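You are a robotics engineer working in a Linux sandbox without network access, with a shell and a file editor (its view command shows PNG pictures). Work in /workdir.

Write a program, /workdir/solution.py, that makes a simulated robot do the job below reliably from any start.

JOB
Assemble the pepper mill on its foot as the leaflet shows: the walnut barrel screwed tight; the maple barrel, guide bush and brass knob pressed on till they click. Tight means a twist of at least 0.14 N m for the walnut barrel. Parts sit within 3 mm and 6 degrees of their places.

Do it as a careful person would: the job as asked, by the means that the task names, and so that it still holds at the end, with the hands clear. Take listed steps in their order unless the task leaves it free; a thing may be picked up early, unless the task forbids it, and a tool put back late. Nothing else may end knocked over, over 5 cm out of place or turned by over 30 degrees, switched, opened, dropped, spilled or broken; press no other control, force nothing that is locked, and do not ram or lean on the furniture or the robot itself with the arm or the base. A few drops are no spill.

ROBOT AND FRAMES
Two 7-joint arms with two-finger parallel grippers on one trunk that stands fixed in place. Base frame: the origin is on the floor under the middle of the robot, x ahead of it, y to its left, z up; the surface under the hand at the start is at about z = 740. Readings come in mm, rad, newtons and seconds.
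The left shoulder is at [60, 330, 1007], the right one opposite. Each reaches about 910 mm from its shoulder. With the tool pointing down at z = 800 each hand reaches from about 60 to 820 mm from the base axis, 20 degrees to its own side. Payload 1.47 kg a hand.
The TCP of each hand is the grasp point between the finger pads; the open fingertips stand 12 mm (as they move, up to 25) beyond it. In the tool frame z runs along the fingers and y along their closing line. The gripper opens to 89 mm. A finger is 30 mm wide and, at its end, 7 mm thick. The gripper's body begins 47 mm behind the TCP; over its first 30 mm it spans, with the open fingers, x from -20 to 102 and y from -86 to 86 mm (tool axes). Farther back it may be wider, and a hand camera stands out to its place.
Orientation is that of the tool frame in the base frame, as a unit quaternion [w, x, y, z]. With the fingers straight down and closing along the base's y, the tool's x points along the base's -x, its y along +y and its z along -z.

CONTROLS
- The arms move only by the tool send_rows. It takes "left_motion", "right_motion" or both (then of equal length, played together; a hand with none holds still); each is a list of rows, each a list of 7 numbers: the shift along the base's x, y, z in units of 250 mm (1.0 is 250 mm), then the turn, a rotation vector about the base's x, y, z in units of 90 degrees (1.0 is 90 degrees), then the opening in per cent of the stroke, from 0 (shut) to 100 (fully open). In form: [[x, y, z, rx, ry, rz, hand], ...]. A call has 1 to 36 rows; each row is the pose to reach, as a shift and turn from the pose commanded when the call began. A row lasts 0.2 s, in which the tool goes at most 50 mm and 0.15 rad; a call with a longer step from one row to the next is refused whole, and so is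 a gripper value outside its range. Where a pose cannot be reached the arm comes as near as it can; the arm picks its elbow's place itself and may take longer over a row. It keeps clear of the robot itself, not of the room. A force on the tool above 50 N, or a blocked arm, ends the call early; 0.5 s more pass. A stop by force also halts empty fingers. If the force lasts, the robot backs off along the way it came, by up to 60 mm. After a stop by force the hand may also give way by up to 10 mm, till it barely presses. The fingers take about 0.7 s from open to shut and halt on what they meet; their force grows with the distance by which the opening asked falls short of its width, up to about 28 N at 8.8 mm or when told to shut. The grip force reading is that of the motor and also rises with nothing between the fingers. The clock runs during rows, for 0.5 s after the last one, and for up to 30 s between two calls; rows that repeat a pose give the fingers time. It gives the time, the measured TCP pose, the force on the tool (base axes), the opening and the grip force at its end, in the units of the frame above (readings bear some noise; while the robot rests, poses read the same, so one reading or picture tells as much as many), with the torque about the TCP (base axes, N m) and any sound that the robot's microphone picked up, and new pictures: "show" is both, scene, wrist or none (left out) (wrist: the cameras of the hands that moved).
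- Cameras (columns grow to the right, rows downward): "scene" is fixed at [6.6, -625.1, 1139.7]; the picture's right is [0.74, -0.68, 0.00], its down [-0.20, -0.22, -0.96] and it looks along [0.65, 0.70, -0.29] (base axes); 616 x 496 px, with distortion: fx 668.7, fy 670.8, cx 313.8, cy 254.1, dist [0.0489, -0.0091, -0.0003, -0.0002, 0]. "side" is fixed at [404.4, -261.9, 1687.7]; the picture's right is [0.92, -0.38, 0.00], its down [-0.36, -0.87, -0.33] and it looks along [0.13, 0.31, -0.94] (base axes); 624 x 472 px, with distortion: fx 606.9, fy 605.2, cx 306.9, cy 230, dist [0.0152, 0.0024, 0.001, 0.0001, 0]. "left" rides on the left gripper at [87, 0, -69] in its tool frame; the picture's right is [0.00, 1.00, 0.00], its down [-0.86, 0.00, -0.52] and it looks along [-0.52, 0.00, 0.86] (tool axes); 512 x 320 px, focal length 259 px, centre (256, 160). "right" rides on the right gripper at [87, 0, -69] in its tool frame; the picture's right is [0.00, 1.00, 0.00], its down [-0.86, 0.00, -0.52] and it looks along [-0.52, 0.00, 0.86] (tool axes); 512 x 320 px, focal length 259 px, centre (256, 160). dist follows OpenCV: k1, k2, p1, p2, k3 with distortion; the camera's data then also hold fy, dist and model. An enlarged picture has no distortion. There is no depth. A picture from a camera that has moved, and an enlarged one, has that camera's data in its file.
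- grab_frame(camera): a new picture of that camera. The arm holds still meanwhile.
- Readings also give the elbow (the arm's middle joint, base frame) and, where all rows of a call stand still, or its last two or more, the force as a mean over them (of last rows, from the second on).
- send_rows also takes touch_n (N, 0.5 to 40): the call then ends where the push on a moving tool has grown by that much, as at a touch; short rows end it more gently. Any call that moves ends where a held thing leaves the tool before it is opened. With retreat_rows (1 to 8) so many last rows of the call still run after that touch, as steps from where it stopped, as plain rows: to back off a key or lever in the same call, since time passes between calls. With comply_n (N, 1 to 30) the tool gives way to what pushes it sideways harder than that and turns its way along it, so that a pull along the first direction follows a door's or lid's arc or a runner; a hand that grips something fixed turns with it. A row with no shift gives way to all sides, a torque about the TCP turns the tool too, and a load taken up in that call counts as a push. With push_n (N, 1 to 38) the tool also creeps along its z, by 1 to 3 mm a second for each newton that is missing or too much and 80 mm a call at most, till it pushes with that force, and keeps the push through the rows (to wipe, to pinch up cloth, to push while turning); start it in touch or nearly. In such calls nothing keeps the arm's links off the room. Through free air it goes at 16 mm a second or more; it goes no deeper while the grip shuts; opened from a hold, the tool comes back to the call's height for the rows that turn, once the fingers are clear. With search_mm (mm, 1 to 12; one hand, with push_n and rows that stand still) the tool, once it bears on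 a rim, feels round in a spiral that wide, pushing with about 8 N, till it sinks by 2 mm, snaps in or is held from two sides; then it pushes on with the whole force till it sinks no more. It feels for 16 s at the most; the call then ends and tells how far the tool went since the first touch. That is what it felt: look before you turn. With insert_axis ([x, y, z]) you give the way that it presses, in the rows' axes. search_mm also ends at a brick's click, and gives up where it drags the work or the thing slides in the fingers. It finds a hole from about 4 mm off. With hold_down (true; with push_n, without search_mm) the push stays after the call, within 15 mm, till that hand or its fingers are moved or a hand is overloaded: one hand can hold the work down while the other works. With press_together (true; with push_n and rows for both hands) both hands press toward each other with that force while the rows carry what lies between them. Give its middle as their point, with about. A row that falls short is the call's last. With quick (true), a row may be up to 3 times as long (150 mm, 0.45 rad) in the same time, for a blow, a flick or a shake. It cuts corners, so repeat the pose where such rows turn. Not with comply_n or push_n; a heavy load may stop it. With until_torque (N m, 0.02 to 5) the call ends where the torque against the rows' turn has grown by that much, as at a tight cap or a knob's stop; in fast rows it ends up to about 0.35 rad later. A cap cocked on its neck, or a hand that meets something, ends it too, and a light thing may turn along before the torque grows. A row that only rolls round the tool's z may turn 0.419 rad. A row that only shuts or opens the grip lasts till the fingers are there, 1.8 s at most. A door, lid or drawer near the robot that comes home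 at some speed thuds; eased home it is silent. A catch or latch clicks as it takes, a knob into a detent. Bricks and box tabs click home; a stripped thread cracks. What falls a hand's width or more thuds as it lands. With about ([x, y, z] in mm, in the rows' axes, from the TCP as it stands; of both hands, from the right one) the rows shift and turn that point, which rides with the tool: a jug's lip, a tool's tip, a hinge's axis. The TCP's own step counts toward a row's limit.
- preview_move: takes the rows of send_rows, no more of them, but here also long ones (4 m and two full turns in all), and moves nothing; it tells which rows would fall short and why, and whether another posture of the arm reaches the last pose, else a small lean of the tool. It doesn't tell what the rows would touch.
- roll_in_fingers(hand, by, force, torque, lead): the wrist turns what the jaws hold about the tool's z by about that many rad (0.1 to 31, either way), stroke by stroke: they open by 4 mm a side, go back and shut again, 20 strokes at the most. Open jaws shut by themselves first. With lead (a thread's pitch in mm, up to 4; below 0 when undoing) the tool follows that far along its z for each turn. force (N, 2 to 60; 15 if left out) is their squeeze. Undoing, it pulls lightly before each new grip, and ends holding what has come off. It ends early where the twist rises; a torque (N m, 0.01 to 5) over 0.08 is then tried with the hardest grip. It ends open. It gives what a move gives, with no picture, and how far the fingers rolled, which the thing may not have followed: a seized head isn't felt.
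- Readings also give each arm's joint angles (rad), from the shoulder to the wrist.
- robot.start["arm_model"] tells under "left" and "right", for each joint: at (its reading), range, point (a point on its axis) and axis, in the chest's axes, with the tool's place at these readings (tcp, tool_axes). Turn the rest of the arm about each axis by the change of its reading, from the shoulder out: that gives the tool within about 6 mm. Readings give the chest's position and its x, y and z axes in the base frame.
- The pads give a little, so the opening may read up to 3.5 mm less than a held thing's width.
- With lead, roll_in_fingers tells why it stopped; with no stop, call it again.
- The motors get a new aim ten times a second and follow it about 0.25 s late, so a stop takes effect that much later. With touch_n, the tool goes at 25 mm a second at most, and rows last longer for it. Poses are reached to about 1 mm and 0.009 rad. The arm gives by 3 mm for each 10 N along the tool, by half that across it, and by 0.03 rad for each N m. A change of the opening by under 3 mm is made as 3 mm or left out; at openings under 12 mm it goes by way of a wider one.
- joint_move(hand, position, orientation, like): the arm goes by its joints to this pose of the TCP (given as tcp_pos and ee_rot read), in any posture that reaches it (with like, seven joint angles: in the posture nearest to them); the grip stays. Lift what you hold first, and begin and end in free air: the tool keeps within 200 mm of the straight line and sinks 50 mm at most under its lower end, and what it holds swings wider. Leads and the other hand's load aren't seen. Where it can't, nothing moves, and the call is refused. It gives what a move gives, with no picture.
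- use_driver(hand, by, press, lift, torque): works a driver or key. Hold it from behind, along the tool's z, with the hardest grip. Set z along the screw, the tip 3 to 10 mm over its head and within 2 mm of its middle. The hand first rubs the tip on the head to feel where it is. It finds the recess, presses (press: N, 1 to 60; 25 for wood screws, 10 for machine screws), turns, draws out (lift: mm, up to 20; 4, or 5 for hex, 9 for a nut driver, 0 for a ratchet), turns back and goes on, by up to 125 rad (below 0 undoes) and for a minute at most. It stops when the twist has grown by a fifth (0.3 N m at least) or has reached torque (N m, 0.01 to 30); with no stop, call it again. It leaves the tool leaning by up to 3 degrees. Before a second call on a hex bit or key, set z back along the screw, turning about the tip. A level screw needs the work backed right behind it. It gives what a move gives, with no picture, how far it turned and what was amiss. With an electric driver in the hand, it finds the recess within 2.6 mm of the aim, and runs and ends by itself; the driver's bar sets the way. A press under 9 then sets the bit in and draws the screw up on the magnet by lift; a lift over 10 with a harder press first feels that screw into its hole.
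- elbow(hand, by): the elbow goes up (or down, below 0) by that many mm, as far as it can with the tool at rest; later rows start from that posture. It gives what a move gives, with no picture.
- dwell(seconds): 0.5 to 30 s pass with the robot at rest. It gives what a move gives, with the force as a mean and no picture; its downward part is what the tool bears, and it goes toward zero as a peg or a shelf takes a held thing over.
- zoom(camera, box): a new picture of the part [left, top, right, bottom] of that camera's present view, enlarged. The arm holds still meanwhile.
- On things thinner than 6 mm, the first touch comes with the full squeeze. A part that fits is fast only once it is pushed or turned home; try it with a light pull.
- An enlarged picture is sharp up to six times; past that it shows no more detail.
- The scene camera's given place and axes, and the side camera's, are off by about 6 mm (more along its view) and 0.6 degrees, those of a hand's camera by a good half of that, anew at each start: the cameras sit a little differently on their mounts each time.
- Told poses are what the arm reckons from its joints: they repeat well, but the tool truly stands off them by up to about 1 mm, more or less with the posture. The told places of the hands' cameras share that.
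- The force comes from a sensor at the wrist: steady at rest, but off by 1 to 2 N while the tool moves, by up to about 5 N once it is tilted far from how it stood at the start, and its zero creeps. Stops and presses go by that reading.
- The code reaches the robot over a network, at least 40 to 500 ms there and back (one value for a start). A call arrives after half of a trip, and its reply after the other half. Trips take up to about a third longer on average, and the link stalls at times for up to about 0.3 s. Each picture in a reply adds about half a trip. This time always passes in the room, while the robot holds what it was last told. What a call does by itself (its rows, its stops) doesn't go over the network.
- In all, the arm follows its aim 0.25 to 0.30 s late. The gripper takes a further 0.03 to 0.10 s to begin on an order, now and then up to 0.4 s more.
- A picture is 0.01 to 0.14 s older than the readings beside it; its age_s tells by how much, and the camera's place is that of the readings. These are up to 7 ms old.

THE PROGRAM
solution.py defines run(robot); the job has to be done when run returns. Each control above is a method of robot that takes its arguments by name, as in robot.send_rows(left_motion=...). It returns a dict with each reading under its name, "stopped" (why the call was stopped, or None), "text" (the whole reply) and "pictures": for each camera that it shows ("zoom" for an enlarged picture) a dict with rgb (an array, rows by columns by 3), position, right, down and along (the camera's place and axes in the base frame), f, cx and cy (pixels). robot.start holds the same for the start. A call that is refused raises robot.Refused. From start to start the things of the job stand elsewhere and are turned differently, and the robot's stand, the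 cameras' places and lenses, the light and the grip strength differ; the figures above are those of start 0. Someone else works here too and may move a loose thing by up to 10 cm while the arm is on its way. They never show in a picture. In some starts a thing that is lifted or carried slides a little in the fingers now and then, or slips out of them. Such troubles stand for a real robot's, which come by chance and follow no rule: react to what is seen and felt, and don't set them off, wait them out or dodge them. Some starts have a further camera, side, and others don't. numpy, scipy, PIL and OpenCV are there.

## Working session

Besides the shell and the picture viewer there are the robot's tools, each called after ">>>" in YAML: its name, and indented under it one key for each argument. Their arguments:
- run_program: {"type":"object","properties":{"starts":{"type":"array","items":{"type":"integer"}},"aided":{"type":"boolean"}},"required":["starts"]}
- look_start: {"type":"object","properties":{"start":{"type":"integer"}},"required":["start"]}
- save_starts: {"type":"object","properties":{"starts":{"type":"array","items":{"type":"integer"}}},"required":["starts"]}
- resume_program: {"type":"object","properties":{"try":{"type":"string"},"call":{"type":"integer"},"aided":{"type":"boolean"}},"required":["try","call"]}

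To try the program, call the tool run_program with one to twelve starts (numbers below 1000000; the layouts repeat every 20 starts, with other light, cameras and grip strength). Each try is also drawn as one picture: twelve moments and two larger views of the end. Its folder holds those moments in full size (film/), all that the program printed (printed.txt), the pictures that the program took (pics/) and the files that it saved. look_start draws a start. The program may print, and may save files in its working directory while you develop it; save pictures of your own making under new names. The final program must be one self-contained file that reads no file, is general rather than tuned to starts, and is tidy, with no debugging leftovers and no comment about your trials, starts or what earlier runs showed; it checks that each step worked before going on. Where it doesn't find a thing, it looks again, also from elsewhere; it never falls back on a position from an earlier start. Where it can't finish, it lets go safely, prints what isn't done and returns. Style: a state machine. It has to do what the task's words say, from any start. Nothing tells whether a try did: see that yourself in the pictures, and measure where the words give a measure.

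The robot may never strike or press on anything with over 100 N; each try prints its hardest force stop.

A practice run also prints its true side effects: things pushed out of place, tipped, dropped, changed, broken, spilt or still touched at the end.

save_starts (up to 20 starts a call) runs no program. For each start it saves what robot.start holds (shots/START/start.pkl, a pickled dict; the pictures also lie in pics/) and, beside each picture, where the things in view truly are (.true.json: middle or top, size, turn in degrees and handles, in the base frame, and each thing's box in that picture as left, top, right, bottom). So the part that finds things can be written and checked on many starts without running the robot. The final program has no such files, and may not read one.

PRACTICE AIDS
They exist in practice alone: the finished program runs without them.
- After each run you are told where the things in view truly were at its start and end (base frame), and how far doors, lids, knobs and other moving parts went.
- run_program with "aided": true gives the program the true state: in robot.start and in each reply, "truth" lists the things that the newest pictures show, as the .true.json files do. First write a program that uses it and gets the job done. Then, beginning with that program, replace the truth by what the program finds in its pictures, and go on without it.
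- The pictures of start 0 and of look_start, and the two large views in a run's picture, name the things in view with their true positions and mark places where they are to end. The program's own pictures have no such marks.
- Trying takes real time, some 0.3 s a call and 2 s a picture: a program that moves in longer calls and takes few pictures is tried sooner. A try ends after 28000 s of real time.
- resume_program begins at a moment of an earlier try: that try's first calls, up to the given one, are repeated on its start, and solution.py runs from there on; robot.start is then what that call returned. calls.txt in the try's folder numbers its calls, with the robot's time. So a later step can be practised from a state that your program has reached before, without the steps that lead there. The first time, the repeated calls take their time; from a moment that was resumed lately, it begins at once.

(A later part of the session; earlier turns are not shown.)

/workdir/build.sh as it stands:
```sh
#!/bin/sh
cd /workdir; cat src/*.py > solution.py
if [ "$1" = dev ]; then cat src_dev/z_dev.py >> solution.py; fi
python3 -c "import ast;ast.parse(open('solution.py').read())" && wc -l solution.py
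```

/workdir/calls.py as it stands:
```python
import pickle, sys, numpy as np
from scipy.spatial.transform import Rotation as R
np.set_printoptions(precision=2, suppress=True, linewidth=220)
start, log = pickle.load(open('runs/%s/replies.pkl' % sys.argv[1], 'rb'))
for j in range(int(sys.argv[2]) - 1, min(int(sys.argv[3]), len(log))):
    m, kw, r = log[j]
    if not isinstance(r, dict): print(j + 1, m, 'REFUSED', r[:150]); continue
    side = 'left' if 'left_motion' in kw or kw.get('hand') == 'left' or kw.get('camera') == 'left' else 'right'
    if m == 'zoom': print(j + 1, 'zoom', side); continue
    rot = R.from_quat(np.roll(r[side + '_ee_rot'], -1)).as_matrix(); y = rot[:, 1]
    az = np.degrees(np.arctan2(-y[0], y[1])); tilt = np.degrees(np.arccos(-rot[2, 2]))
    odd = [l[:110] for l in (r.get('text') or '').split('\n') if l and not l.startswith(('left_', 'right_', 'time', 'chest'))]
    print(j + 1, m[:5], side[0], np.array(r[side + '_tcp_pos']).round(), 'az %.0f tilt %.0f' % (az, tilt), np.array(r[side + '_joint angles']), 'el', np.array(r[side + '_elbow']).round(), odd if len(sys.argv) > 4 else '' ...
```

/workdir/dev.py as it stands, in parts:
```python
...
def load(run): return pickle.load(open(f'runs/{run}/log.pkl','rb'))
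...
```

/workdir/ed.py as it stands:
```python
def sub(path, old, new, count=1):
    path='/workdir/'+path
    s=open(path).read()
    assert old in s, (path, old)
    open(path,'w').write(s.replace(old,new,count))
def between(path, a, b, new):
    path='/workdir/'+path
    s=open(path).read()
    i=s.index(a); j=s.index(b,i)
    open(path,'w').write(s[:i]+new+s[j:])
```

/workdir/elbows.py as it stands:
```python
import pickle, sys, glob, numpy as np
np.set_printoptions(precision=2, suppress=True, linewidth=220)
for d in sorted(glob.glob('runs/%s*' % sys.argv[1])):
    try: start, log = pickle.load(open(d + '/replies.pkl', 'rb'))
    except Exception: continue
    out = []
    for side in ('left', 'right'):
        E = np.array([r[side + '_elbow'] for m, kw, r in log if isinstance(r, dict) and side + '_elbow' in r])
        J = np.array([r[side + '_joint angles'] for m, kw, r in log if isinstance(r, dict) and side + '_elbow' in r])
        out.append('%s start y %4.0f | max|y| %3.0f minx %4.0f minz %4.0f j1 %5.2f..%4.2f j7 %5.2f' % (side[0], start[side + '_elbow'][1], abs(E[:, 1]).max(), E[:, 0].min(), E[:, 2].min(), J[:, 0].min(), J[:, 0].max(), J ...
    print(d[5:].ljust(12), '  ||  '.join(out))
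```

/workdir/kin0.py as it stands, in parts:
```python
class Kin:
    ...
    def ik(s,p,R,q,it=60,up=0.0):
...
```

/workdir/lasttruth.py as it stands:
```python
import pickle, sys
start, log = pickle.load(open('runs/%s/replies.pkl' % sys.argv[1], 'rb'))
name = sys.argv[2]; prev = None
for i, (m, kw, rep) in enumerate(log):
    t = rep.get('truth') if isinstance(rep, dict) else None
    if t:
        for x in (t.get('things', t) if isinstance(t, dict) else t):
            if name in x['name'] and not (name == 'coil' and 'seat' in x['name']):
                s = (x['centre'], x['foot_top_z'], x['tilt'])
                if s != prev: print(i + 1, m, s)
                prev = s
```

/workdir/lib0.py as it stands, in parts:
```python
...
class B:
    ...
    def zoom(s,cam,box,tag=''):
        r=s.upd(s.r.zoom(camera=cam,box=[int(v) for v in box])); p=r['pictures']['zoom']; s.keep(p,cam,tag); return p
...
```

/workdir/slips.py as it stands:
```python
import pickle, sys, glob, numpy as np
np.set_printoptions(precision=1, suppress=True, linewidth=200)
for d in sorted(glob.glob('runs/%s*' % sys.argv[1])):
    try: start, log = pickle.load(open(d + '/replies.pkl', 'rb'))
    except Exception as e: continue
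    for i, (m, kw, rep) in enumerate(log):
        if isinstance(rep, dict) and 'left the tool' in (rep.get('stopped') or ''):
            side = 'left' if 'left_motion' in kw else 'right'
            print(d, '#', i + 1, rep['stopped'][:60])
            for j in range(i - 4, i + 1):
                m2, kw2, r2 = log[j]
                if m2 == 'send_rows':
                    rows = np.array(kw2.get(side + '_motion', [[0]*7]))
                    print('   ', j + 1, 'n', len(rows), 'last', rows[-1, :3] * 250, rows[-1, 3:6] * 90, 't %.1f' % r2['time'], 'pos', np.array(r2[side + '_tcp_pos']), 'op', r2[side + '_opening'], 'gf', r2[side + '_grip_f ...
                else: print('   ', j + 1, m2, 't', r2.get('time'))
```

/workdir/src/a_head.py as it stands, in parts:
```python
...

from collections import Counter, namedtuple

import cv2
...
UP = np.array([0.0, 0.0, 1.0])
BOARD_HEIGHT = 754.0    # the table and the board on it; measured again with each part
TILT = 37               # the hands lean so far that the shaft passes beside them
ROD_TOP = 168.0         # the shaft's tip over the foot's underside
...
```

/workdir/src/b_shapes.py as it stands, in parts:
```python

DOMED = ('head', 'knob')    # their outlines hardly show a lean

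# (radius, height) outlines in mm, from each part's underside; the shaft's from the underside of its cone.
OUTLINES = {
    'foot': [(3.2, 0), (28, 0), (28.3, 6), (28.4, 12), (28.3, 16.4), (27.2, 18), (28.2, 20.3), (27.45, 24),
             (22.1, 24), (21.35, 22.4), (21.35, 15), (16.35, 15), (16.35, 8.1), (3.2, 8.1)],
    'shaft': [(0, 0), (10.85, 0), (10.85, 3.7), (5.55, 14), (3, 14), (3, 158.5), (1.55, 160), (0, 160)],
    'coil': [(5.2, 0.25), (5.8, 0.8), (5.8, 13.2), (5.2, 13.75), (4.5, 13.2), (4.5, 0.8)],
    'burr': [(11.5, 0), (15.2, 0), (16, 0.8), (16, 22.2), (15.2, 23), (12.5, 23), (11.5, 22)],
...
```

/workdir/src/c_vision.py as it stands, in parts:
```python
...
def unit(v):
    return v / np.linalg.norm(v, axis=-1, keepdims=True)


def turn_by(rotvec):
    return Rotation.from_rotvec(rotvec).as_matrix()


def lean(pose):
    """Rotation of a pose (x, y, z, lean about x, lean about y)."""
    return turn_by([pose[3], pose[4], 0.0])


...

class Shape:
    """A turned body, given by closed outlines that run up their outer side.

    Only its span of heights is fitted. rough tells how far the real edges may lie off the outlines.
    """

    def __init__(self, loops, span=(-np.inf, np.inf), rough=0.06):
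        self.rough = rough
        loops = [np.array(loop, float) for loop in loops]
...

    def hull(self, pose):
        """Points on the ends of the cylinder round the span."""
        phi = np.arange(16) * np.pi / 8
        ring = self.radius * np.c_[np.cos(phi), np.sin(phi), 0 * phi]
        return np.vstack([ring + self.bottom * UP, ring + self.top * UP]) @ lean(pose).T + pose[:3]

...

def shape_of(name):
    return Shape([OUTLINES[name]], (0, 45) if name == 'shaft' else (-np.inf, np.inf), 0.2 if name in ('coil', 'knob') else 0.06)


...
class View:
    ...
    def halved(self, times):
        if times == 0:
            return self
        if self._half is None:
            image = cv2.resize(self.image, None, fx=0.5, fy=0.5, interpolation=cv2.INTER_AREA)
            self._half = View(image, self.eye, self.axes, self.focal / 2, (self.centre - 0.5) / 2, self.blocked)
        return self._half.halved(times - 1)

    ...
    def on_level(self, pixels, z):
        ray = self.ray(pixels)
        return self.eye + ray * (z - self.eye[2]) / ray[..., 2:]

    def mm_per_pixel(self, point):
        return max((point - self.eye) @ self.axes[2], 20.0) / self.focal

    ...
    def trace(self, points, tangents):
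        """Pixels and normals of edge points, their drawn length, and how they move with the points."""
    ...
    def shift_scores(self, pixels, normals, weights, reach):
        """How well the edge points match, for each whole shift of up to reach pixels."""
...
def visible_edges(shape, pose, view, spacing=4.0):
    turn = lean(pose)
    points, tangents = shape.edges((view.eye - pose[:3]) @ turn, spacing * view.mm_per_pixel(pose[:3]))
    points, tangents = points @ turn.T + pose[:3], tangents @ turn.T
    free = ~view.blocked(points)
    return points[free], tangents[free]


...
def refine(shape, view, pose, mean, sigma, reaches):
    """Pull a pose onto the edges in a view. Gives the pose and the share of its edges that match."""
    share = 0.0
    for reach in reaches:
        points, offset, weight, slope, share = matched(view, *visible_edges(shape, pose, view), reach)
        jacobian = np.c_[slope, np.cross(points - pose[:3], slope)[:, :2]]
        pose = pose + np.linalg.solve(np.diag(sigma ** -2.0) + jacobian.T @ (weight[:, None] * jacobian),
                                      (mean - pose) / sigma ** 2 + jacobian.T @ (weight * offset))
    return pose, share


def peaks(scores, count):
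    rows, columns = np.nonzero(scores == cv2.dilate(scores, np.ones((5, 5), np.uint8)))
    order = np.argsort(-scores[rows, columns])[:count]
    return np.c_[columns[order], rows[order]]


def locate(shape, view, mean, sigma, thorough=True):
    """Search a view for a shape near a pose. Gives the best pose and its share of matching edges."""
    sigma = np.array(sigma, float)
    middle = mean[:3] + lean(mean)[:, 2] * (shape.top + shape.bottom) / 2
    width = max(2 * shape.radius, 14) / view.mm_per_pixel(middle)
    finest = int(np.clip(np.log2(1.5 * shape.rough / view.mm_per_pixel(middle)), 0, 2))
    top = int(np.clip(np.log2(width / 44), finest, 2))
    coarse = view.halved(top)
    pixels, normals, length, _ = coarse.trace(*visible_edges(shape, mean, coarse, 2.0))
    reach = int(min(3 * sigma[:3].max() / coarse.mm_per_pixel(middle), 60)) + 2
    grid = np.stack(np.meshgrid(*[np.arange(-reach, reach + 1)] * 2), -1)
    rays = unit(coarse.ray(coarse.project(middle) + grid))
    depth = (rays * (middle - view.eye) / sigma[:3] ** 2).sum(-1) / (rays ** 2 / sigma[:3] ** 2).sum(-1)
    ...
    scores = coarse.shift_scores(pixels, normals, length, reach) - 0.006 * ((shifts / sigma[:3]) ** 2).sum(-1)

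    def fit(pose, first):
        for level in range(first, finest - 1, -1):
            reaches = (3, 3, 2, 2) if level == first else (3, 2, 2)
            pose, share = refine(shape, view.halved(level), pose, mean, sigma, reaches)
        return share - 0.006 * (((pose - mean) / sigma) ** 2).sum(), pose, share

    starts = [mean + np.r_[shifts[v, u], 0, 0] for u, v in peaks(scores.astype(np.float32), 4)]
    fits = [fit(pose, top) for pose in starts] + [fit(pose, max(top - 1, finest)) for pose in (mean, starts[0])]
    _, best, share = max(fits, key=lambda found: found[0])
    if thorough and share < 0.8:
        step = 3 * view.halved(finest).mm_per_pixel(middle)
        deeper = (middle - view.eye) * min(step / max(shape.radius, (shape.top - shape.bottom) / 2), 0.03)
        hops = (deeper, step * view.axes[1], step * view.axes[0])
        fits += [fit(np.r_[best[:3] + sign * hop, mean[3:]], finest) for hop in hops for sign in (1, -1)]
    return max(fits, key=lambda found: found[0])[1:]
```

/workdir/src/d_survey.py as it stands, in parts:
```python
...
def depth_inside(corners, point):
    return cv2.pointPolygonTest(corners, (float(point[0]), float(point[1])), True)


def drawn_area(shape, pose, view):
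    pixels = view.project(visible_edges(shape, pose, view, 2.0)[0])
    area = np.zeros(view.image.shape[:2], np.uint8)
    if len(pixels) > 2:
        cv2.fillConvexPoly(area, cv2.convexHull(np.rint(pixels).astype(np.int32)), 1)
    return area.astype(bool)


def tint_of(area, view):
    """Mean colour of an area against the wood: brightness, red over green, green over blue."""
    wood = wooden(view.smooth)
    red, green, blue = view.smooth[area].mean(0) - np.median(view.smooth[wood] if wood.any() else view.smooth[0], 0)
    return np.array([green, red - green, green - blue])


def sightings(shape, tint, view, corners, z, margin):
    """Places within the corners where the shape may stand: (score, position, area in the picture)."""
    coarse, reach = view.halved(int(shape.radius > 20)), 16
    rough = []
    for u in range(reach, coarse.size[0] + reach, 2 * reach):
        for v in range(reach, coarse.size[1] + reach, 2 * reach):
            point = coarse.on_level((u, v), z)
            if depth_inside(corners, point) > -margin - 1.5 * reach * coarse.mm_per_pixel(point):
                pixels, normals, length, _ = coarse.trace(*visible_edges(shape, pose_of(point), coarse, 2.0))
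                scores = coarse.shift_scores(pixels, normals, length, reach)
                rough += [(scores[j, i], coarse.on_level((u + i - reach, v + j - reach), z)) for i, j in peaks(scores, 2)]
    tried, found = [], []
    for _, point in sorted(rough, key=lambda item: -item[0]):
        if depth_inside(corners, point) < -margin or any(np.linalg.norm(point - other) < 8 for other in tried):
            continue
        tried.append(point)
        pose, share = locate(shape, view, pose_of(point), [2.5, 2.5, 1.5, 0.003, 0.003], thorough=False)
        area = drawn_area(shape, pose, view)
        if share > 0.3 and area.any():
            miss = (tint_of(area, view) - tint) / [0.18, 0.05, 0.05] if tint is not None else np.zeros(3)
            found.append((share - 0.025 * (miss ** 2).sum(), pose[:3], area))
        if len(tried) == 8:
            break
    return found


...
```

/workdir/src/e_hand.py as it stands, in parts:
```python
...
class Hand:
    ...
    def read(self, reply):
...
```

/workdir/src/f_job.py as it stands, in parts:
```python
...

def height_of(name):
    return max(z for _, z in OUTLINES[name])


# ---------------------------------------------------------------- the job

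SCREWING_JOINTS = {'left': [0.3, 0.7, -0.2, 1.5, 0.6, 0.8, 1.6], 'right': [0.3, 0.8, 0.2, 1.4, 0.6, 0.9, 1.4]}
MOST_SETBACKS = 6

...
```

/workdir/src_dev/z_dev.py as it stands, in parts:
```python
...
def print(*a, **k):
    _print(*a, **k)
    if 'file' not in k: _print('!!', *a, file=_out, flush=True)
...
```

```bash
cd /workdir && sed -n '/== pick band/,/== survey/p' runs/020_start10/trace.txt | cut -c1-230; python3 lasttruth.py 020_start10 band | tail -12; python3 lasttruth.py 020_start10 walnut | tail -3; cat replay.py | head -40
```

```text
== pick band  #242 t=469
  #250 see band   [ 477.59 -150.12  753.87] lean [0.1 0.1] d [-0.57  0.95 -0.13] share 0.85 TRUE [478.0, -151.0] z[754.0, 762.0] t0
        -> [ 477.52 -150.09  753.96]
  #252 see band   [ 478.28 -150.23  753.97] lean [0.1 0.1] d [ 0.76 -0.14  0.01] share 0.79 TRUE [478.0, -151.0] z[754.0, 762.0] t0
        -> [ 477.77 -150.08  754.13]
  #254 see band   [ 478.13 -150.36  754.04] lean [0.1 0.1] d [ 0.36 -0.28 -0.09] share 0.87 TRUE [478.0, -151.0] z[754.0, 762.0] t0
        -> [ 477.88 -150.2   754.08]
  #255 sink right touched False pos [ 475.06 -149.85  781.77] load  F [-1.8  0.8  0.9] op 65.2
  #256 grip right asked 0 opening 46.7 pos [ 474.96 -149.15  781.67]
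== carry band  #257 t=506
  #260 see foot   [600.48 -47.75 754.1 ] lean [ 0. -0.] d [-1.26  1.43  0.1 ] share 0.92 TRUE [602.0, -50.0] z[754.0, 778.0] t0
        -> [600.54 -47.79 754.05]
  #262 see foot   [600.51 -48.13 754.39] lean [ 0.1 -0. ] d [-0.03 -0.34  0.34] share 0.91 TRUE [602.0, -50.0] z[754.0, 778.0] t0
        -> [600.8  -48.03 754.  ]
  #265 see band   [599.65 -47.78 850.36] lean [ 0.2 -0.5] d [-0.72  0.08  0.39] share 0.78 TRUE [600.0, -49.0] z[850.0, 859.0] t1
  #265 see band   [599.13 -47.65 850.44] lean [ 0.1 -0.1] d [-1.24  0.21  0.47] share 0.76 TRUE [600.0, -49.0] z[850.0, 859.0] t1
        -> [599.81 -47.86 850.26]
  #265 see foot   [600.93 -48.36 754.33] lean [0.1 0. ] d [ 0.13 -0.33  0.33] share 0.89 TRUE [602.0, -50.0] z[754.0, 778.0] t0
        -> [600.79 -48.21 754.27]
== lower band  #266 t=523
    #267 send_rows ["stopped in row 11 (right hand): the force on the tool changed by as much as was asked; the commanded pose now lies on the row's line, as far along as "]
  #267 sink right touched True pos [598.35 -47.44 863.97] load [600.73 -48.21 836.66] F [-1.5  0.7  0.9] op 46.7
      #268 press [598.45 -47.54 863.97] aim [-0.1  0.1  0. ] F [-1.5  0.7  0.8] T [-0.06 -0.12 -0.01]
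      #269 press [597.85 -47.44 862.47] aim [-0.02 -0.27 -0.83] F [-0.3  0.1  3.1] T [-0.06 -0.19 -0.01]
      #270 press [597.75 -47.64 860.27] aim [ 0.16 -0.38 -0.2 ] F [-1.1  0.5  2.6] T [-0.11 -0.17 -0.03]
  #271 push sunk 3.7 clicks 0
  #272 sink right touched False pos [597.85 -47.44 859.87] load [600.28 -48.27 832.57] F [-1.4  0.9  2.4] op 46.4
  #273 sink right touched False pos [597.85 -47.44 859.87] load [600.28 -48.27 832.57] F [-1.6  0.8  3.5] op 46.4
  #274 sink right touched False pos [597.85 -47.34 859.87] load [600.28 -48.17 832.57] F [-2.1  0.3  5. ] op 46.4
  #275 sink right touched False pos [597.85 -47.34 859.87] load [600.28 -48.17 832.57] F [-2.1  0.3  5. ] op 46.4
  #276 grip right asked 60 opening 60.3 pos [597.85 -47.44 859.97]
== check band  #277 t=538
  #278 see foot   [600.46 -48.04 754.36] lean [ 0.  -0.1] d [-0.33  0.17  0.09] share 0.83 TRUE [601.0, -50.0] z[754.0, 778.0] t0
  #278 see band   [600.59 -48.12 821.6 ] lean [ 0.2 -0.2] d [ 0.13 -0.08  0.24] share 0.44 TRUE [601.0, -49.0] z[826.0, 848.0] t14
!! Setback: the purple band is not where it should be
== recover band  #278 t=538
  #279 grip right asked 73 opening 73.7 pos [561.34 -35.16 909.21]
== survey band  #280 t=542
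259 send_rows ([527.0, 47.0, 954.0], [949.0, 958.0], 1)
261 send_rows ([485.0, -87.0, 953.0], [949.0, 958.0], 1)
263 send_rows ([601.0, -50.0, 945.0], [941.0, 949.0], 1)
264 send_rows ([600.0, -49.0, 854.0], [850.0, 858.0], 1)
265 zoom ([600.0, -49.0, 854.0], [850.0, 859.0], 1)
266 send_rows ([601.0, -49.0, 849.0], [844.0, 853.0], 1)
267 send_rows ([601.0, -49.0, 840.0], [835.0, 846.0], 2)
269 send_rows ([601.0, -49.0, 839.0], [832.0, 846.0], 5)
270 send_rows ([601.0, -50.0, 837.0], [827.0, 847.0], 12)
271 send_rows ([601.0, -49.0, 837.0], [827.0, 847.0], 12)
272 send_rows ([601.0, -49.0, 837.0], [826.0, 847.0], 13)
276 send_rows ([601.0, -49.0, 837.0], [826.0, 848.0], 14)
237 dwell ([601.0, -50.0, 804.0], [769.0, 838.0], 0)
238 send_rows ([602.0, -50.0, 804.0], [769.0, 838.0], 0)
267 send_rows ([601.0, -50.0, 804.0], [769.0, 838.0], 0)
"""replay.py RUN [first last]: re-runs solution code on recorded replies, draws the fits to tmp/fit/"""
import sys,os,pickle,glob,shutil,numpy as np,cv2
from PIL import Image
class Done(BaseException): pass
class Replay:
    class Refused(Exception): pass
    def __init__(s,run,last):
        s.dir=f'/workdir/runs/{run}'; s.start,s.log=pickle.load(open(s.dir+'/replies.pkl','rb')); s.i=0; s.last=last
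        s.files=iter(sorted(glob.glob(s.dir+'/pics/*_zoom.png'),key=lambda f:int(os.path.basename(f).split('_')[0])))
    def __getattr__(s,m):
        def call(**kw):
            if s.i>=min(len(s.log),s.last): raise Done
            mm,k,rep=s.log[s.i]
            if mm!=m: print('diverged at',s.i+1,m,mm); raise Done
            s.i+=1
            if isinstance(rep,str): raise s.Refused(rep)
            rep=dict(rep); rep['pictures']={c:dict(p,rgb=np.array(Image.open(next(s.files)).convert('RGB'))) for c,p in rep['pictures'].items()}
            return rep
        return call
def replay(run,first=0,last=10**6,own=False,hook=None):
    os.makedirs('/workdir/tmp/fit',exist_ok=True); os.chdir('/workdir/tmp')
    G={}
    src=''.join(open(f).read() for f in sorted(glob.glob('/workdir/src/*.py')))+open('/workdir/src_dev/z_dev.py').read() if own else open(f'/workdir/runs/{run}/solution.py').read()
    exec(compile(src,'sol','exec'),G); R=Replay(run,last); ims={}
    def draw(name,shape,view,mean,pose,share):
        if hook: hook(R.i,name,shape,view,mean,pose,share,G)
        if R.i<first: return
        if R.i not in ims:
            rgb=np.clip(np.exp(view.image)-40,0,255); ims[R.i]=[cv2.resize((255*(rgb/255.)**.7).astype(np.uint8),None,fx=1.25,fy=1.25,interpolation=cv2.INTER_CUBIC),'']
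        im=ims[R.i][0]; ims[R.i][1]+=' %s %.2f'%(name,share)
        for u,w in (view.project(G['visible_edges'](shape,pose,view,7.)[0])+.5)*1.25-.5:
            if 0<=u<im.shape[1] and 0<=w<im.shape[0]: cv2.circle(im,(int(u*16),int(w*16)),13,(0,255,0) if name!='foot' else (255,0,255),-1,cv2.LINE_AA,4)
    G['HOOK'].append(draw)
    try: G['run'](R)
    except Done: pass
    for i,(im,t) in ims.items():
        im=np.ascontiguousarray(im[::-1,::-1]); cv2.putText(im,'#%d%s'%(i,t),(4,16),0,.55,(255,255,0),1,cv2.LINE_AA); cv2.imwrite(f'/workdir/tmp/fit/{run}_{i}.png',im[...,::-1])
    return G
if __name__=='__main__':
    run=sys.argv[1]; want=[int(a) for a in sys.argv[2:]]
```

```bash
cd /workdir
cat > solution.py <<'EOF'
import numpy as np
def run(robot):
    def go(d, n, op):
        s = (1 - np.cos(np.pi * np.arange(1, n + 1) / n))[:, None] / 2
        r = robot.send_rows(left_motion=np.c_[s * np.array(d) / 250, np.zeros((n, 3)), np.full(n, op / .888)].tolist())
        show(r); return r
    def show(r):
        t = r['truth']; t = t.get('things', t) if isinstance(t, dict) else t
        print('%.1f' % r['time'], r['left_tcp_pos'], r['left_opening'], r['left_grip_force'], [(x['centre'], x['tilt']) for x in t if 'coil' in x['name']], r['stopped'], [l for l in r['text'].split('\n') if l.startswith('heard')])
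    op = 8.5
    go([0, 0, 0], 3, op); go([0, 0, 15], 2, op); go([0, 0, 170], 10, op); go([121, -48, 9], 8, op)
    for k in range(3): show(robot.dwell(seconds=0.5))
EOF
```

```text
(no output)
```

>>> resume_program:
  try: "020_start11"
  call: 63
  aided: true

```text
start 11: the program ran to its end; ended at 143 s after 7 calls; force stops 0; side effects: none; picture: runs/021_start11/film.png
truly, at the start (base frame, mm): mill foot middle [601.0, -44.0, 766.0], turned -89.0 degrees; grinder shaft middle [650.0, 52.0, 830.0], turned -89.0 degrees; coil spring middle [475.0, 44.0, 761.0], turned -89.0 degrees; ring burr middle [473.0, 134.0, 765.0], turned -89.0 degrees; blue spring seat middle [565.0, 56.0, 758.0], turned -89.0 degrees; purple band middle [478.0, -146.0, 758.0], turned -89.0 degrees; domed mill head middle [584.0, -239.0, 771.0], turned -89.0 degrees; steel collar middle [558.0, -150.0, 758.0], turned -89.0 degrees; walnut barrel middle [648.0, -148.0, 788.0], turned -89.0 degrees; maple barrel middle [643.0, 142.0, 775.0], turned -89.0 degrees; guide bush middle [479.0, -236.0, 762.0], turned -89.0 degrees; brass knob middle [553.0, 140.0, 763.0], turned -89.0 degrees; assembly board middle [561.0, -45.0, 747.0], turned -89.0 degrees; yellow cloth middle [595.0, 410.0, 762.0], its own corners [[538.0, 470.0, 741.0], [489.0, 369.0, 744.0], [673.0, 409.0, 741.0], [638.0, 522.0, 741.0]], 24% lying open
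truly, at the end (base frame, mm): mill foot middle [602.0, -44.0, 766.0], turned -89.0 degrees; grinder shaft middle [602.0, -43.0, 838.0], turned -96.0 degrees; coil spring middle [451.0, -78.0, 760.0], turned -44.0 degrees; ring burr middle [473.0, 134.0, 765.0], turned -89.0 degrees; blue spring seat middle [565.0, 56.0, 758.0], turned -89.0 degrees; purple band middle [478.0, -146.0, 758.0], turned -89.0 degrees; domed mill head middle [584.0, -239.0, 771.0], turned -89.0 degrees; steel collar middle [558.0, -150.0, 758.0], turned -89.0 degrees; walnut barrel middle [648.0, -148.0, 788.0], turned -89.0 degrees; maple barrel middle [643.0, 142.0, 775.0], turned -89.0 degrees; guide bush middle [479.0, -236.0, 762.0], turned -89.0 degrees; brass knob middle [553.0, 140.0, 763.0], turned -89.0 degrees; assembly board middle [561.0, -45.0, 747.0], turned -89.0 degrees; leaflet middle [887.0, -71.0, 873.0], turned -82.0 degrees
132.6 [468.5, 43.0, 785.6] 12.0 17.7 [([475.0, 44.0, 761.0], 0)] None []
133.8 [468.5, 43.1, 800.1] 12.0 17.9 [([475.0, 45.0, 776.0], 0)] None []
136.6 [468.9, 43.0, 970.7] 12.0 17.8 [([475.0, 44.0, 946.0], 0)] None []
138.7 [588.9, -4.4, 978.5] 8.4 0.1 [([455.0, -72.0, 763.0], 132)] stopped in row 8 (left hand): the held thing left the tool; the commanded pose is now the measured one ['heard: thud']
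140.0 [588.8, -4.4, 978.7] 8.4 0.0 [([451.0, -78.0, 760.0], 90)] None []
141.3 [588.8, -4.4, 978.7] 8.4 0.0 [([451.0, -78.0, 760.0], 90)] None []
142.6 [588.8, -4.4, 978.6] 8.4 0.1 [([451.0, -78.0, 760.0], 90)] None []
```

```bash
cd /workdir && python3 - <<'EOF'
s = open('solution.py').read()
s = s[:s.index('    op = 8.5')] + '''    op = 8.5
    go([0, 0, 0], 3, op); go([0, 0, 15], 2, op); go([60, 0, 170], 10, op); go([0, 0, 0], 1, 30)
    for k in range(2): show(robot.dwell(seconds=0.5))
'''
open('solution.py', 'w').write(s)
EOF
```

```text
(no output)
```

>>> resume_program:
  try: "020_start11"
  call: 63
  aided: true

```text
start 11: the program ran to its end; ended at 141 s after 6 calls; force stops 0; side effects: none; picture: runs/022_start11/film.png
truly, at the start (base frame, mm): mill foot middle [601.0, -44.0, 766.0], turned -89.0 degrees; grinder shaft middle [650.0, 52.0, 830.0], turned -89.0 degrees; coil spring middle [475.0, 44.0, 761.0], turned -89.0 degrees; ring burr middle [473.0, 134.0, 765.0], turned -89.0 degrees; blue spring seat middle [565.0, 56.0, 758.0], turned -89.0 degrees; purple band middle [478.0, -146.0, 758.0], turned -89.0 degrees; domed mill head middle [584.0, -239.0, 771.0], turned -89.0 degrees; steel collar middle [558.0, -150.0, 758.0], turned -89.0 degrees; walnut barrel middle [648.0, -148.0, 788.0], turned -89.0 degrees; maple barrel middle [643.0, 142.0, 775.0], turned -89.0 degrees; guide bush middle [479.0, -236.0, 762.0], turned -89.0 degrees; brass knob middle [553.0, 140.0, 763.0], turned -89.0 degrees; assembly board middle [561.0, -45.0, 747.0], turned -89.0 degrees; yellow cloth middle [595.0, 410.0, 762.0], its own corners [[538.0, 470.0, 741.0], [489.0, 369.0, 744.0], [673.0, 409.0, 741.0], [638.0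, 522.0, 741.0]], 24% lying open
truly, at the end (base frame, mm): mill foot middle [602.0, -44.0, 766.0], turned -89.0 degrees; grinder shaft middle [602.0, -43.0, 838.0], turned -96.0 degrees; coil spring middle [509.0, 123.0, 760.0], turned -78.0 degrees; ring burr middle [473.0, 134.0, 765.0], turned -89.0 degrees; blue spring seat middle [565.0, 56.0, 758.0], turned -89.0 degrees; purple band middle [478.0, -146.0, 758.0], turned -89.0 degrees; domed mill head middle [584.0, -239.0, 771.0], turned -89.0 degrees; steel collar middle [558.0, -150.0, 758.0], turned -89.0 degrees; walnut barrel middle [648.0, -148.0, 788.0], turned -89.0 degrees; maple barrel middle [643.0, 142.0, 775.0], turned -89.0 degrees; guide bush middle [479.0, -236.0, 762.0], turned -89.0 degrees; brass knob middle [553.0, 140.0, 763.0], turned -89.0 degrees; assembly board middle [561.0, -45.0, 747.0], turned -89.0 degrees; leaflet middle [887.0, -71.0, 873.0], turned -82.0 degrees; yellow cloth middle [595.0, 410.0, 762.0], its own corners [[538.0, 470.0, 741.0], [489.0, 369.0, 744.0], [673.0, 409.0, 741.0], [638.0, 522.0, 741.0]], 24% lying open
132.6 [468.5, 43.0, 785.6] 12.0 17.7 [([475.0, 44.0, 761.0], 0)] None []
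133.8 [468.5, 43.1, 800.1] 12.0 17.9 [([475.0, 45.0, 776.0], 0)] None []
136.6 [529.0, 43.2, 970.0] 12.0 17.8 [([535.0, 44.0, 945.0], 0)] None []
137.9 [529.1, 43.1, 970.0] 30.0 0.1 [([509.0, 123.0, 760.0], 90)] None ['heard: thud']
139.2 [529.1, 43.1, 969.9] 30.0 0.1 [([509.0, 123.0, 760.0], 90)] None []
140.5 [529.1, 43.1, 970.0] 30.0 0.1 [([509.0, 123.0, 760.0], 90)] None []
```

```bash
cd /workdir && ./build.sh dev && cp -r src tmp/src_v020 && cp src_dev/z_dev.py tmp/z_dev_v020.py && cat > reach.py <<'EOF'
import pickle, numpy as np
from ctl import *
st = pickle.load(open('shots/0/start.pkl', 'rb')); K = Kin(st, 'left')
def att(az, tilt): return Rot.from_euler('yz', [-tilt, az], degrees=True).as_matrix() @ np.diag([-1., 1, -1])
rng = np.random.default_rng(0); sh = np.array([60, 330, 1007.]); rows = []
for k in range(900):
    p = np.array([rng.uniform(330, 780), rng.uniform(-200, 380), rng.choice([785, 970])]); u = rng.uniform(12, 348); tilt = rng.choice([37, 0, -53, -60])
    plane = np.degrees(np.arctan2(p[1] - 330, p[0] - 60)); R = att(plane + u, tilt)
    q, e = K.ik(p, R, [0.3, 0.3, 0, 1.8, 0, 1.0, np.radians(u) - np.pi], it=80, up=0.2)
    ok = e < 2e-3 and (q > K.lim[:, 0] + .1).all() and (q < K.lim[:, 1] - .1).all() and q[3] > 0.6
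    rows.append((np.linalg.norm(p - 274 * R[:, 2] - sh), ok, tilt, u, *q, e, np.linalg.norm((p - 274 * R[:, 2] - sh)[:2])))
A = np.array(rows)
for lo in range(150, 800, 50):
    m = (A[:, 0] >= lo) & (A[:, 0] < lo + 50); print(lo, m.sum(), '%.2f' % A[m, 1].mean() if m.any() else '')
print(A[(A[:, 1] == 0) & (A[:, 0] < 670)][:25])
EOF
python3 reach.py; python3 - <<'EOF'
import pickle
start, log = pickle.load(open('/workdir/runs/020_start12/replies.pkl', 'rb'))
t = log[43][2]['truth']; t = t.get('things', t) if isinstance(t, dict) else t
print([x for x in t if 'shaft' in x['name']])
print({k: v for k, v in log[43][2]['pictures']['zoom'].items()})
EOF
python3 -c "
from PIL import Image; import glob
print(Image.open(sorted(glob.glob('/workdir/runs/020_start12/pics/*zoom.png'))[-1]).size)"; ls runs/020_start12/pics | head -50 | tr '\n' ' '
```

```text
1249 solution.py
150 3 0.00
200 11 0.73
250 31 0.90
300 27 1.00
350 58 1.00
400 68 1.00
450 91 1.00
500 78 0.97
550 79 0.99
600 96 1.00
650 86 1.00
700 79 0.51
750 57 0.00
[[509.07   0.   -60.   333.62   0.33   0.55  -0.03   2.05  -0.22   1.56   3.     0.   501.93]
 [519.89   0.   -53.    21.53   0.19   0.53   0.01   2.02   0.18   1.51  -3.01   0.   516.74]
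 [174.97   0.   -60.   210.2    0.92  -1.35  -0.05   3.21  -1.17   1.07   1.63   0.   143.57]
 [147.43   0.   -60.   173.7   -0.25   0.85   0.02   2.96  -0.23  -1.7   -0.18   0.   120.46]
 [590.49   0.   -60.   341.89   0.48   0.76  -0.01   1.67  -0.17   1.75   3.01   0.   584.34]
 [296.46   0.   -60.   163.55   0.63   0.33   0.13   2.47   2.63   0.71  -2.99   0.   284.02]
 [282.68   0.   -60.   166.18   0.47   0.3    0.05   2.51   2.71   0.73  -3.     0.   269.6 ]
 [260.94   0.   -60.   160.22   0.2    0.24   0.1    2.62   2.52   0.79  -2.97   0.   246.71]
 [168.06   0.   -60.   192.09   0.77   0.8    0.03   2.92   0.41  -1.58   0.23   0.   144.98]
 [201.43   0.   -60.   164.51   0.91  -0.74  -0.8    3.11   0.02  -0.37  -0.6    0.   174.85]
 [174.85   0.   -53.   215.81   0.31  -0.18   0.36   3.06  -1.86   0.77   2.87   0.   165.27]
 [206.28   0.   -60.   190.75  -0.31  -0.52   0.7    3.06   0.17  -0.49   0.28   0.   180.42]
 [138.63   0.   -53.   192.32  -2.48  -0.69   2.93   3.08   0.39  -1.41   0.44   0.   126.33]
 [203.94   0.   -60.   201.33  -0.36  -0.96   0.7    3.07  -0.79  -0.22   1.33   0.   177.74]]
[{'name': 'grinder shaft', 'centre': [503.0, -7.0, 765.0], 'size': [22.0, 22.0, 167.0], 'yaw': 170.0, 'tilt': 90, 'foot_top_z': [754.0, 776.0]}]
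{'position': array([ 407.1,  162.4, 1099.8]), 'right': array([ 6.0e-04,  1.0e+00, -4.3e-03]), 'down': array([0.8566, 0.0017, 0.516 ]), 'along': array([ 0.516 , -0.004 , -0.8566]), 'f': 408.1, 'cx': 256.0, 'cy': 182.9, 'age_s': 0.114}
(512, 320)
000_left.json 000_left.png 000_right.json 000_right.png 000_scene.json 000_scene.png 000_side.json 000_side.png 001_zoom.json 001_zoom.png 002_zoom.json 002_zoom.png 006_zoom.json 006_zoom.png 010_zoom.json 010_zoom.png 012_zoom.json 012_zoom.png 016_zoom.json 016_zoom.png 020_zoom.json 020_zoom.png 023_zoom.json 023_zoom.png 025_zoom.json 025_zoom.png 027_zoom.json 027_zoom.png 031_zoom.json 031_zoom.png 034_zoom.json 034_zoom.png 036_zoom.json 036_zoom.png 038_zoom.json 038_zoom.png 041_zoom.json 041_zoom.png 044_zoom.json 044_zoom.png 046_zoom.json 046_zoom.png 056_zoom.json 056_zoom.png 060_zoom.json 060_zoom.png 064_zoom.json 064_zoom.png 068_zoom.json 068_zoom.png 
```

```bash
cd /workdir
python3 - <<'EOF'
from ed import *
p = 'src/c_vision.py'
between(p, 'def lean(pose):', 'class Shape:', '''def turn_onto(start, end):
    """The least rotation that takes one unit vector to another."""
    swing = np.cross(start, end) + [0, 1e-12, 0]
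    return turn_by(unit(swing) * np.arctan2(np.linalg.norm(swing), start @ end))


def pose_of(point, axis=UP):
    """A turned part's pose: the middle of its underside, and its axis."""
    return np.r_[point, axis]


def lean(pose):
    return turn_onto(UP, pose[3:])


def doubt(across, height, tilt, dip=None):
    """Standard deviations of a pose."""
    return np.array([across, across, height, tilt, tilt, dip or tilt], float)


''')
sub(p, '''        jacobian = np.c_[slope, np.cross(points - pose[:3], slope)[:, :2]]
''', '''        jacobian = np.c_[slope, np.cross(np.cross(points - pose[:3], slope), pose[3:])]
''')
sub(p, '''(mean - pose) / sigma ** 2 + jacobian.T @ (weight * offset))
''', '''(mean - pose) / sigma ** 2 + jacobian.T @ (weight * offset))
        pose[3:] = unit(pose[3:])
''')
sub(p, '''    sigma = np.array(sigma, float)
    middle = mean[:3] + lean(mean)[:, 2] * (shape.top + shape.bottom) / 2
''', '''    middle = shape.middle(mean)
''')
sub(p, 'np.r_[shifts[v, u], 0, 0]', 'np.r_[shifts[v, u], 0, 0, 0]')
sub(p, '''    def hull(self, pose):''', '''    def middle(self, pose):
        return pose[:3] + pose[3:] * (self.top + self.bottom) / 2

    def lowest(self, pose):
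        """The height of its lowest point."""
        return pose[2] + min((self.a @ [-np.hypot(*pose[3:5]), pose[5]]).min(), 0)

    def resting(self, spot, axis):
        """Its pose when it rests with its middle over a spot and its axis turned so."""
        pose = pose_of(np.zeros(3), axis)
        return pose_of(spot - np.r_[self.middle(pose)[:2], self.lowest(pose)], axis)

    def hull(self, pose):''')
sub(p, '''def shape_of(name):
    return Shape([OUTLINES[name]], (0, 45) if name == 'shaft' else (-np.inf, np.inf), 0.2 if name in ('coil', 'knob') else 0.06)
''', '''def height_of(name):
    return max(z for _, z in OUTLINES[name])


def shape_of(name):
    span = (0, 45) if name == 'shaft' else (-np.inf, np.inf)
    return Shape([OUTLINES[name]], span, 0.2 if name in ('coil', 'knob') else 0.06)
''')
EOF
cat ed.py; grep -n "def between" -A8 ed.py >/dev/null; sed -n 1,35p src/c_vision.py
```

```text
def sub(path, old, new, count=1):
    path='/workdir/'+path
    s=open(path).read()
    assert old in s, (path, old)
    open(path,'w').write(s.replace(old,new,count))
def between(path, a, b, new):
    path='/workdir/'+path
    s=open(path).read()
    i=s.index(a); j=s.index(b,i)
    open(path,'w').write(s[:i]+new+s[j:])


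# ---------------------------------------------------------------- geometry and edge fitting

def unit(v):
    return v / np.linalg.norm(v, axis=-1, keepdims=True)


def turn_by(rotvec):
    return Rotation.from_rotvec(rotvec).as_matrix()


def turn_onto(start, end):
    """The least rotation that takes one unit vector to another."""
    swing = np.cross(start, end) + [0, 1e-12, 0]
    return turn_by(unit(swing) * np.arctan2(np.linalg.norm(swing), start @ end))


def pose_of(point, axis=UP):
    """A turned part's pose: the middle of its underside, and its axis."""
    return np.r_[point, axis]


def lean(pose):
    return turn_onto(UP, pose[3:])


def doubt(across, height, tilt, dip=None):
    """Standard deviations of a pose."""
    return np.array([across, across, height, tilt, tilt, dip or tilt], float)


class Shape:
    """A turned body, given by closed outlines that run up their outer side.
```

```bash
cd /workdir && diff tmp/src_v020/c_vision.py src/c_vision.py | grep -c . ; for f in a_head b_shapes d_survey e_hand f_job; do cmp tmp/src_v020/$f.py src/$f.py && echo same $f; done; grep -n "def " src/c_vision.py
```

```text
63
same a_head
same b_shapes
same d_survey
same e_hand
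same f_job
5:def unit(v):
9:def turn_by(rotvec):
13:def turn_onto(start, end):
19:def pose_of(point, axis=UP):
24:def lean(pose):
28:def doubt(across, height, tilt, dip=None):
39:    def __init__(self, loops, span=(-np.inf, np.inf), rough=0.06):
51:    def middle(self, pose):
54:    def lowest(self, pose):
58:    def resting(self, spot, axis):
63:    def hull(self, pose):
69:    def hides(self, points, eye):
87:    def edges(self, eye, step):
113:def height_of(name):
117:def shape_of(name):
122:def stack_of(heights, span=(-np.inf, np.inf)):
129:    def __init__(self, image, eye, axes, focal, centre, blocked=None):
138:    def behind(self, shape, pose):
142:        def blocked(points):
146:    def halved(self, times):
154:    def project(self, points):
158:    def ray(self, pixels):
162:    def on_level(self, pixels, z):
166:    def mm_per_pixel(self, point):
169:    def inside(self, pixels, margin=3):
172:    def sample(self, pixels):
176:    def trace(self, points, tangents):
186:    def nearest_edges(self, pixels, normals, reach):
199:    def shift_scores(self, pixels, normals, weights, reach):
216:def visible_edges(shape, pose, view, spacing=4.0):
224:def matched(view, points, tangents, reach):
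236:def refine(shape, view, pose, mean, sigma, reaches):
248:def peaks(scores, count):
254:def locate(shape, view, mean, sigma, thorough=True):
269:    def fit(pose, first):
```

```bash
cd /workdir && python3 - <<'EOF'
p = '/workdir/src/d_survey.py'
s = open(p).read()
s = s[:s.index('def sightings(')] + '''def spot_under(pixel, view, corners):
    """Where a pixel's ray meets the board or, beside it, the table."""
    spot = view.on_level(pixel, BOARD_HEIGHT)
    return spot if depth_inside(corners, spot) > -4 else view.on_level(pixel, TABLE_HEIGHT)


def ways_to_rest(name):
    """The directions that a part's axis may have after a fall."""
    phi = (np.arange(36) + 0.5) * np.pi / 18
    axes = np.vstack([UP, -UP, np.c_[np.cos(phi), np.sin(phi), 0 * phi]])
    return axes[axes[:, 2] > axes[:, 0]] if name in REVERSIBLE else axes


def sightings(shape, tint, view, corners, margin, axes=(UP,)):
    """Poses in which the shape may rest within a margin of the board: (score, pose, area in the picture)."""
    fallen = len(axes) > 1
    size = max(shape.radius, fallen * (shape.top - shape.bottom) / 2)
    size /= view.mm_per_pixel(view.on_level(view.size / 2, BOARD_HEIGHT))
    coarse, reach = view.halved(int(np.clip(np.log2(size / 11), 0, 1 + fallen))), 24 if fallen else 16
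    rough = []
    for cell in product(*(range(reach, length + reach, 2 * reach) for length in coarse.size)):
        spot = spot_under(cell, coarse, corners)
        if depth_inside(corners, spot) > -margin - 1.5 * reach * coarse.mm_per_pixel(spot):
            for axis in axes:
                pixels, normals, length, _ = coarse.trace(*visible_edges(shape, shape.resting(spot, axis), coarse, 2.0))
                scores = coarse.shift_scores(pixels, normals, length, reach)
                rough += [(scores[j, i], cell + np.array([i, j]) - reach, axis) for i, j in peaks(scores, 2)]
    tried, found = [], []
    for _, pixel, axis in sorted(rough, key=lambda item: -item[0]):
        spot = spot_under(pixel, coarse, corners)
        if depth_inside(corners, spot) < -margin or any(np.linalg.norm(spot - a) < 8 and axis @ b > 0.8 for a, b in tried):
            continue
        tried.append((spot, axis))
        sigma = doubt(2.5, 1.5, 0.003) if axis[2] else doubt(3, 1.5, 0.12, 0.04)
        pose, share = locate(shape, view, shape.resting(spot, axis), sigma, thorough=False)
        area = drawn_area(shape, pose, view)
        if share > 0.3 and area.any():
            miss = (tint_of(area, view) - tint) / [0.18, 0.05, 0.05] if tint is not None else np.zeros(3)
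            found.append((share - (0.01 if fallen else 0.025) * (miss ** 2).sum(), pose, area))
        if len(tried) == (16 if fallen else 8):
            break
    return found


def things_in(view, wanted, corners):
    """The best sighting (score, pose) of each wanted (shape, tint) that stands on the board; no two overlap."""
    offers = [(name, *sighting) for name, (shape, tint) in wanted.items()
              for sighting in sightings(shape, tint, view, corners, 15)]
    found, taken = {}, np.zeros(view.image.shape[:2], bool)
    for name, score, pose, area in sorted(offers, key=lambda offer: -offer[1] - 0.04 * np.log(offer[3].sum())):
        if name not in found and score > 0.42 and taken[area].mean() < 0.5:
            found[name] = score, pose
            taken |= area
    return found
'''
open(p, 'w').write(s)
from ed import *
sub('src/a_head.py', 'from collections import Counter, namedtuple\n', 'from collections import namedtuple\nfrom itertools import product\n')
sub('src/a_head.py', 'BOARD_HEIGHT = 754.0    # the table and the board on it; measured again with each part\n', 'TABLE_HEIGHT = 740.0\nBOARD_HEIGHT = 754.0    # measured again with each part\n')
sub('src/b_shapes.py', "DOMED = ('head', 'knob')    # their outlines hardly show a lean\n", "DOMED = ('head', 'knob')        # their outlines hardly show a lean\nREVERSIBLE = ('coil', 'band')   # the same either way up\n")
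EOF
```

```text
(no output)
```

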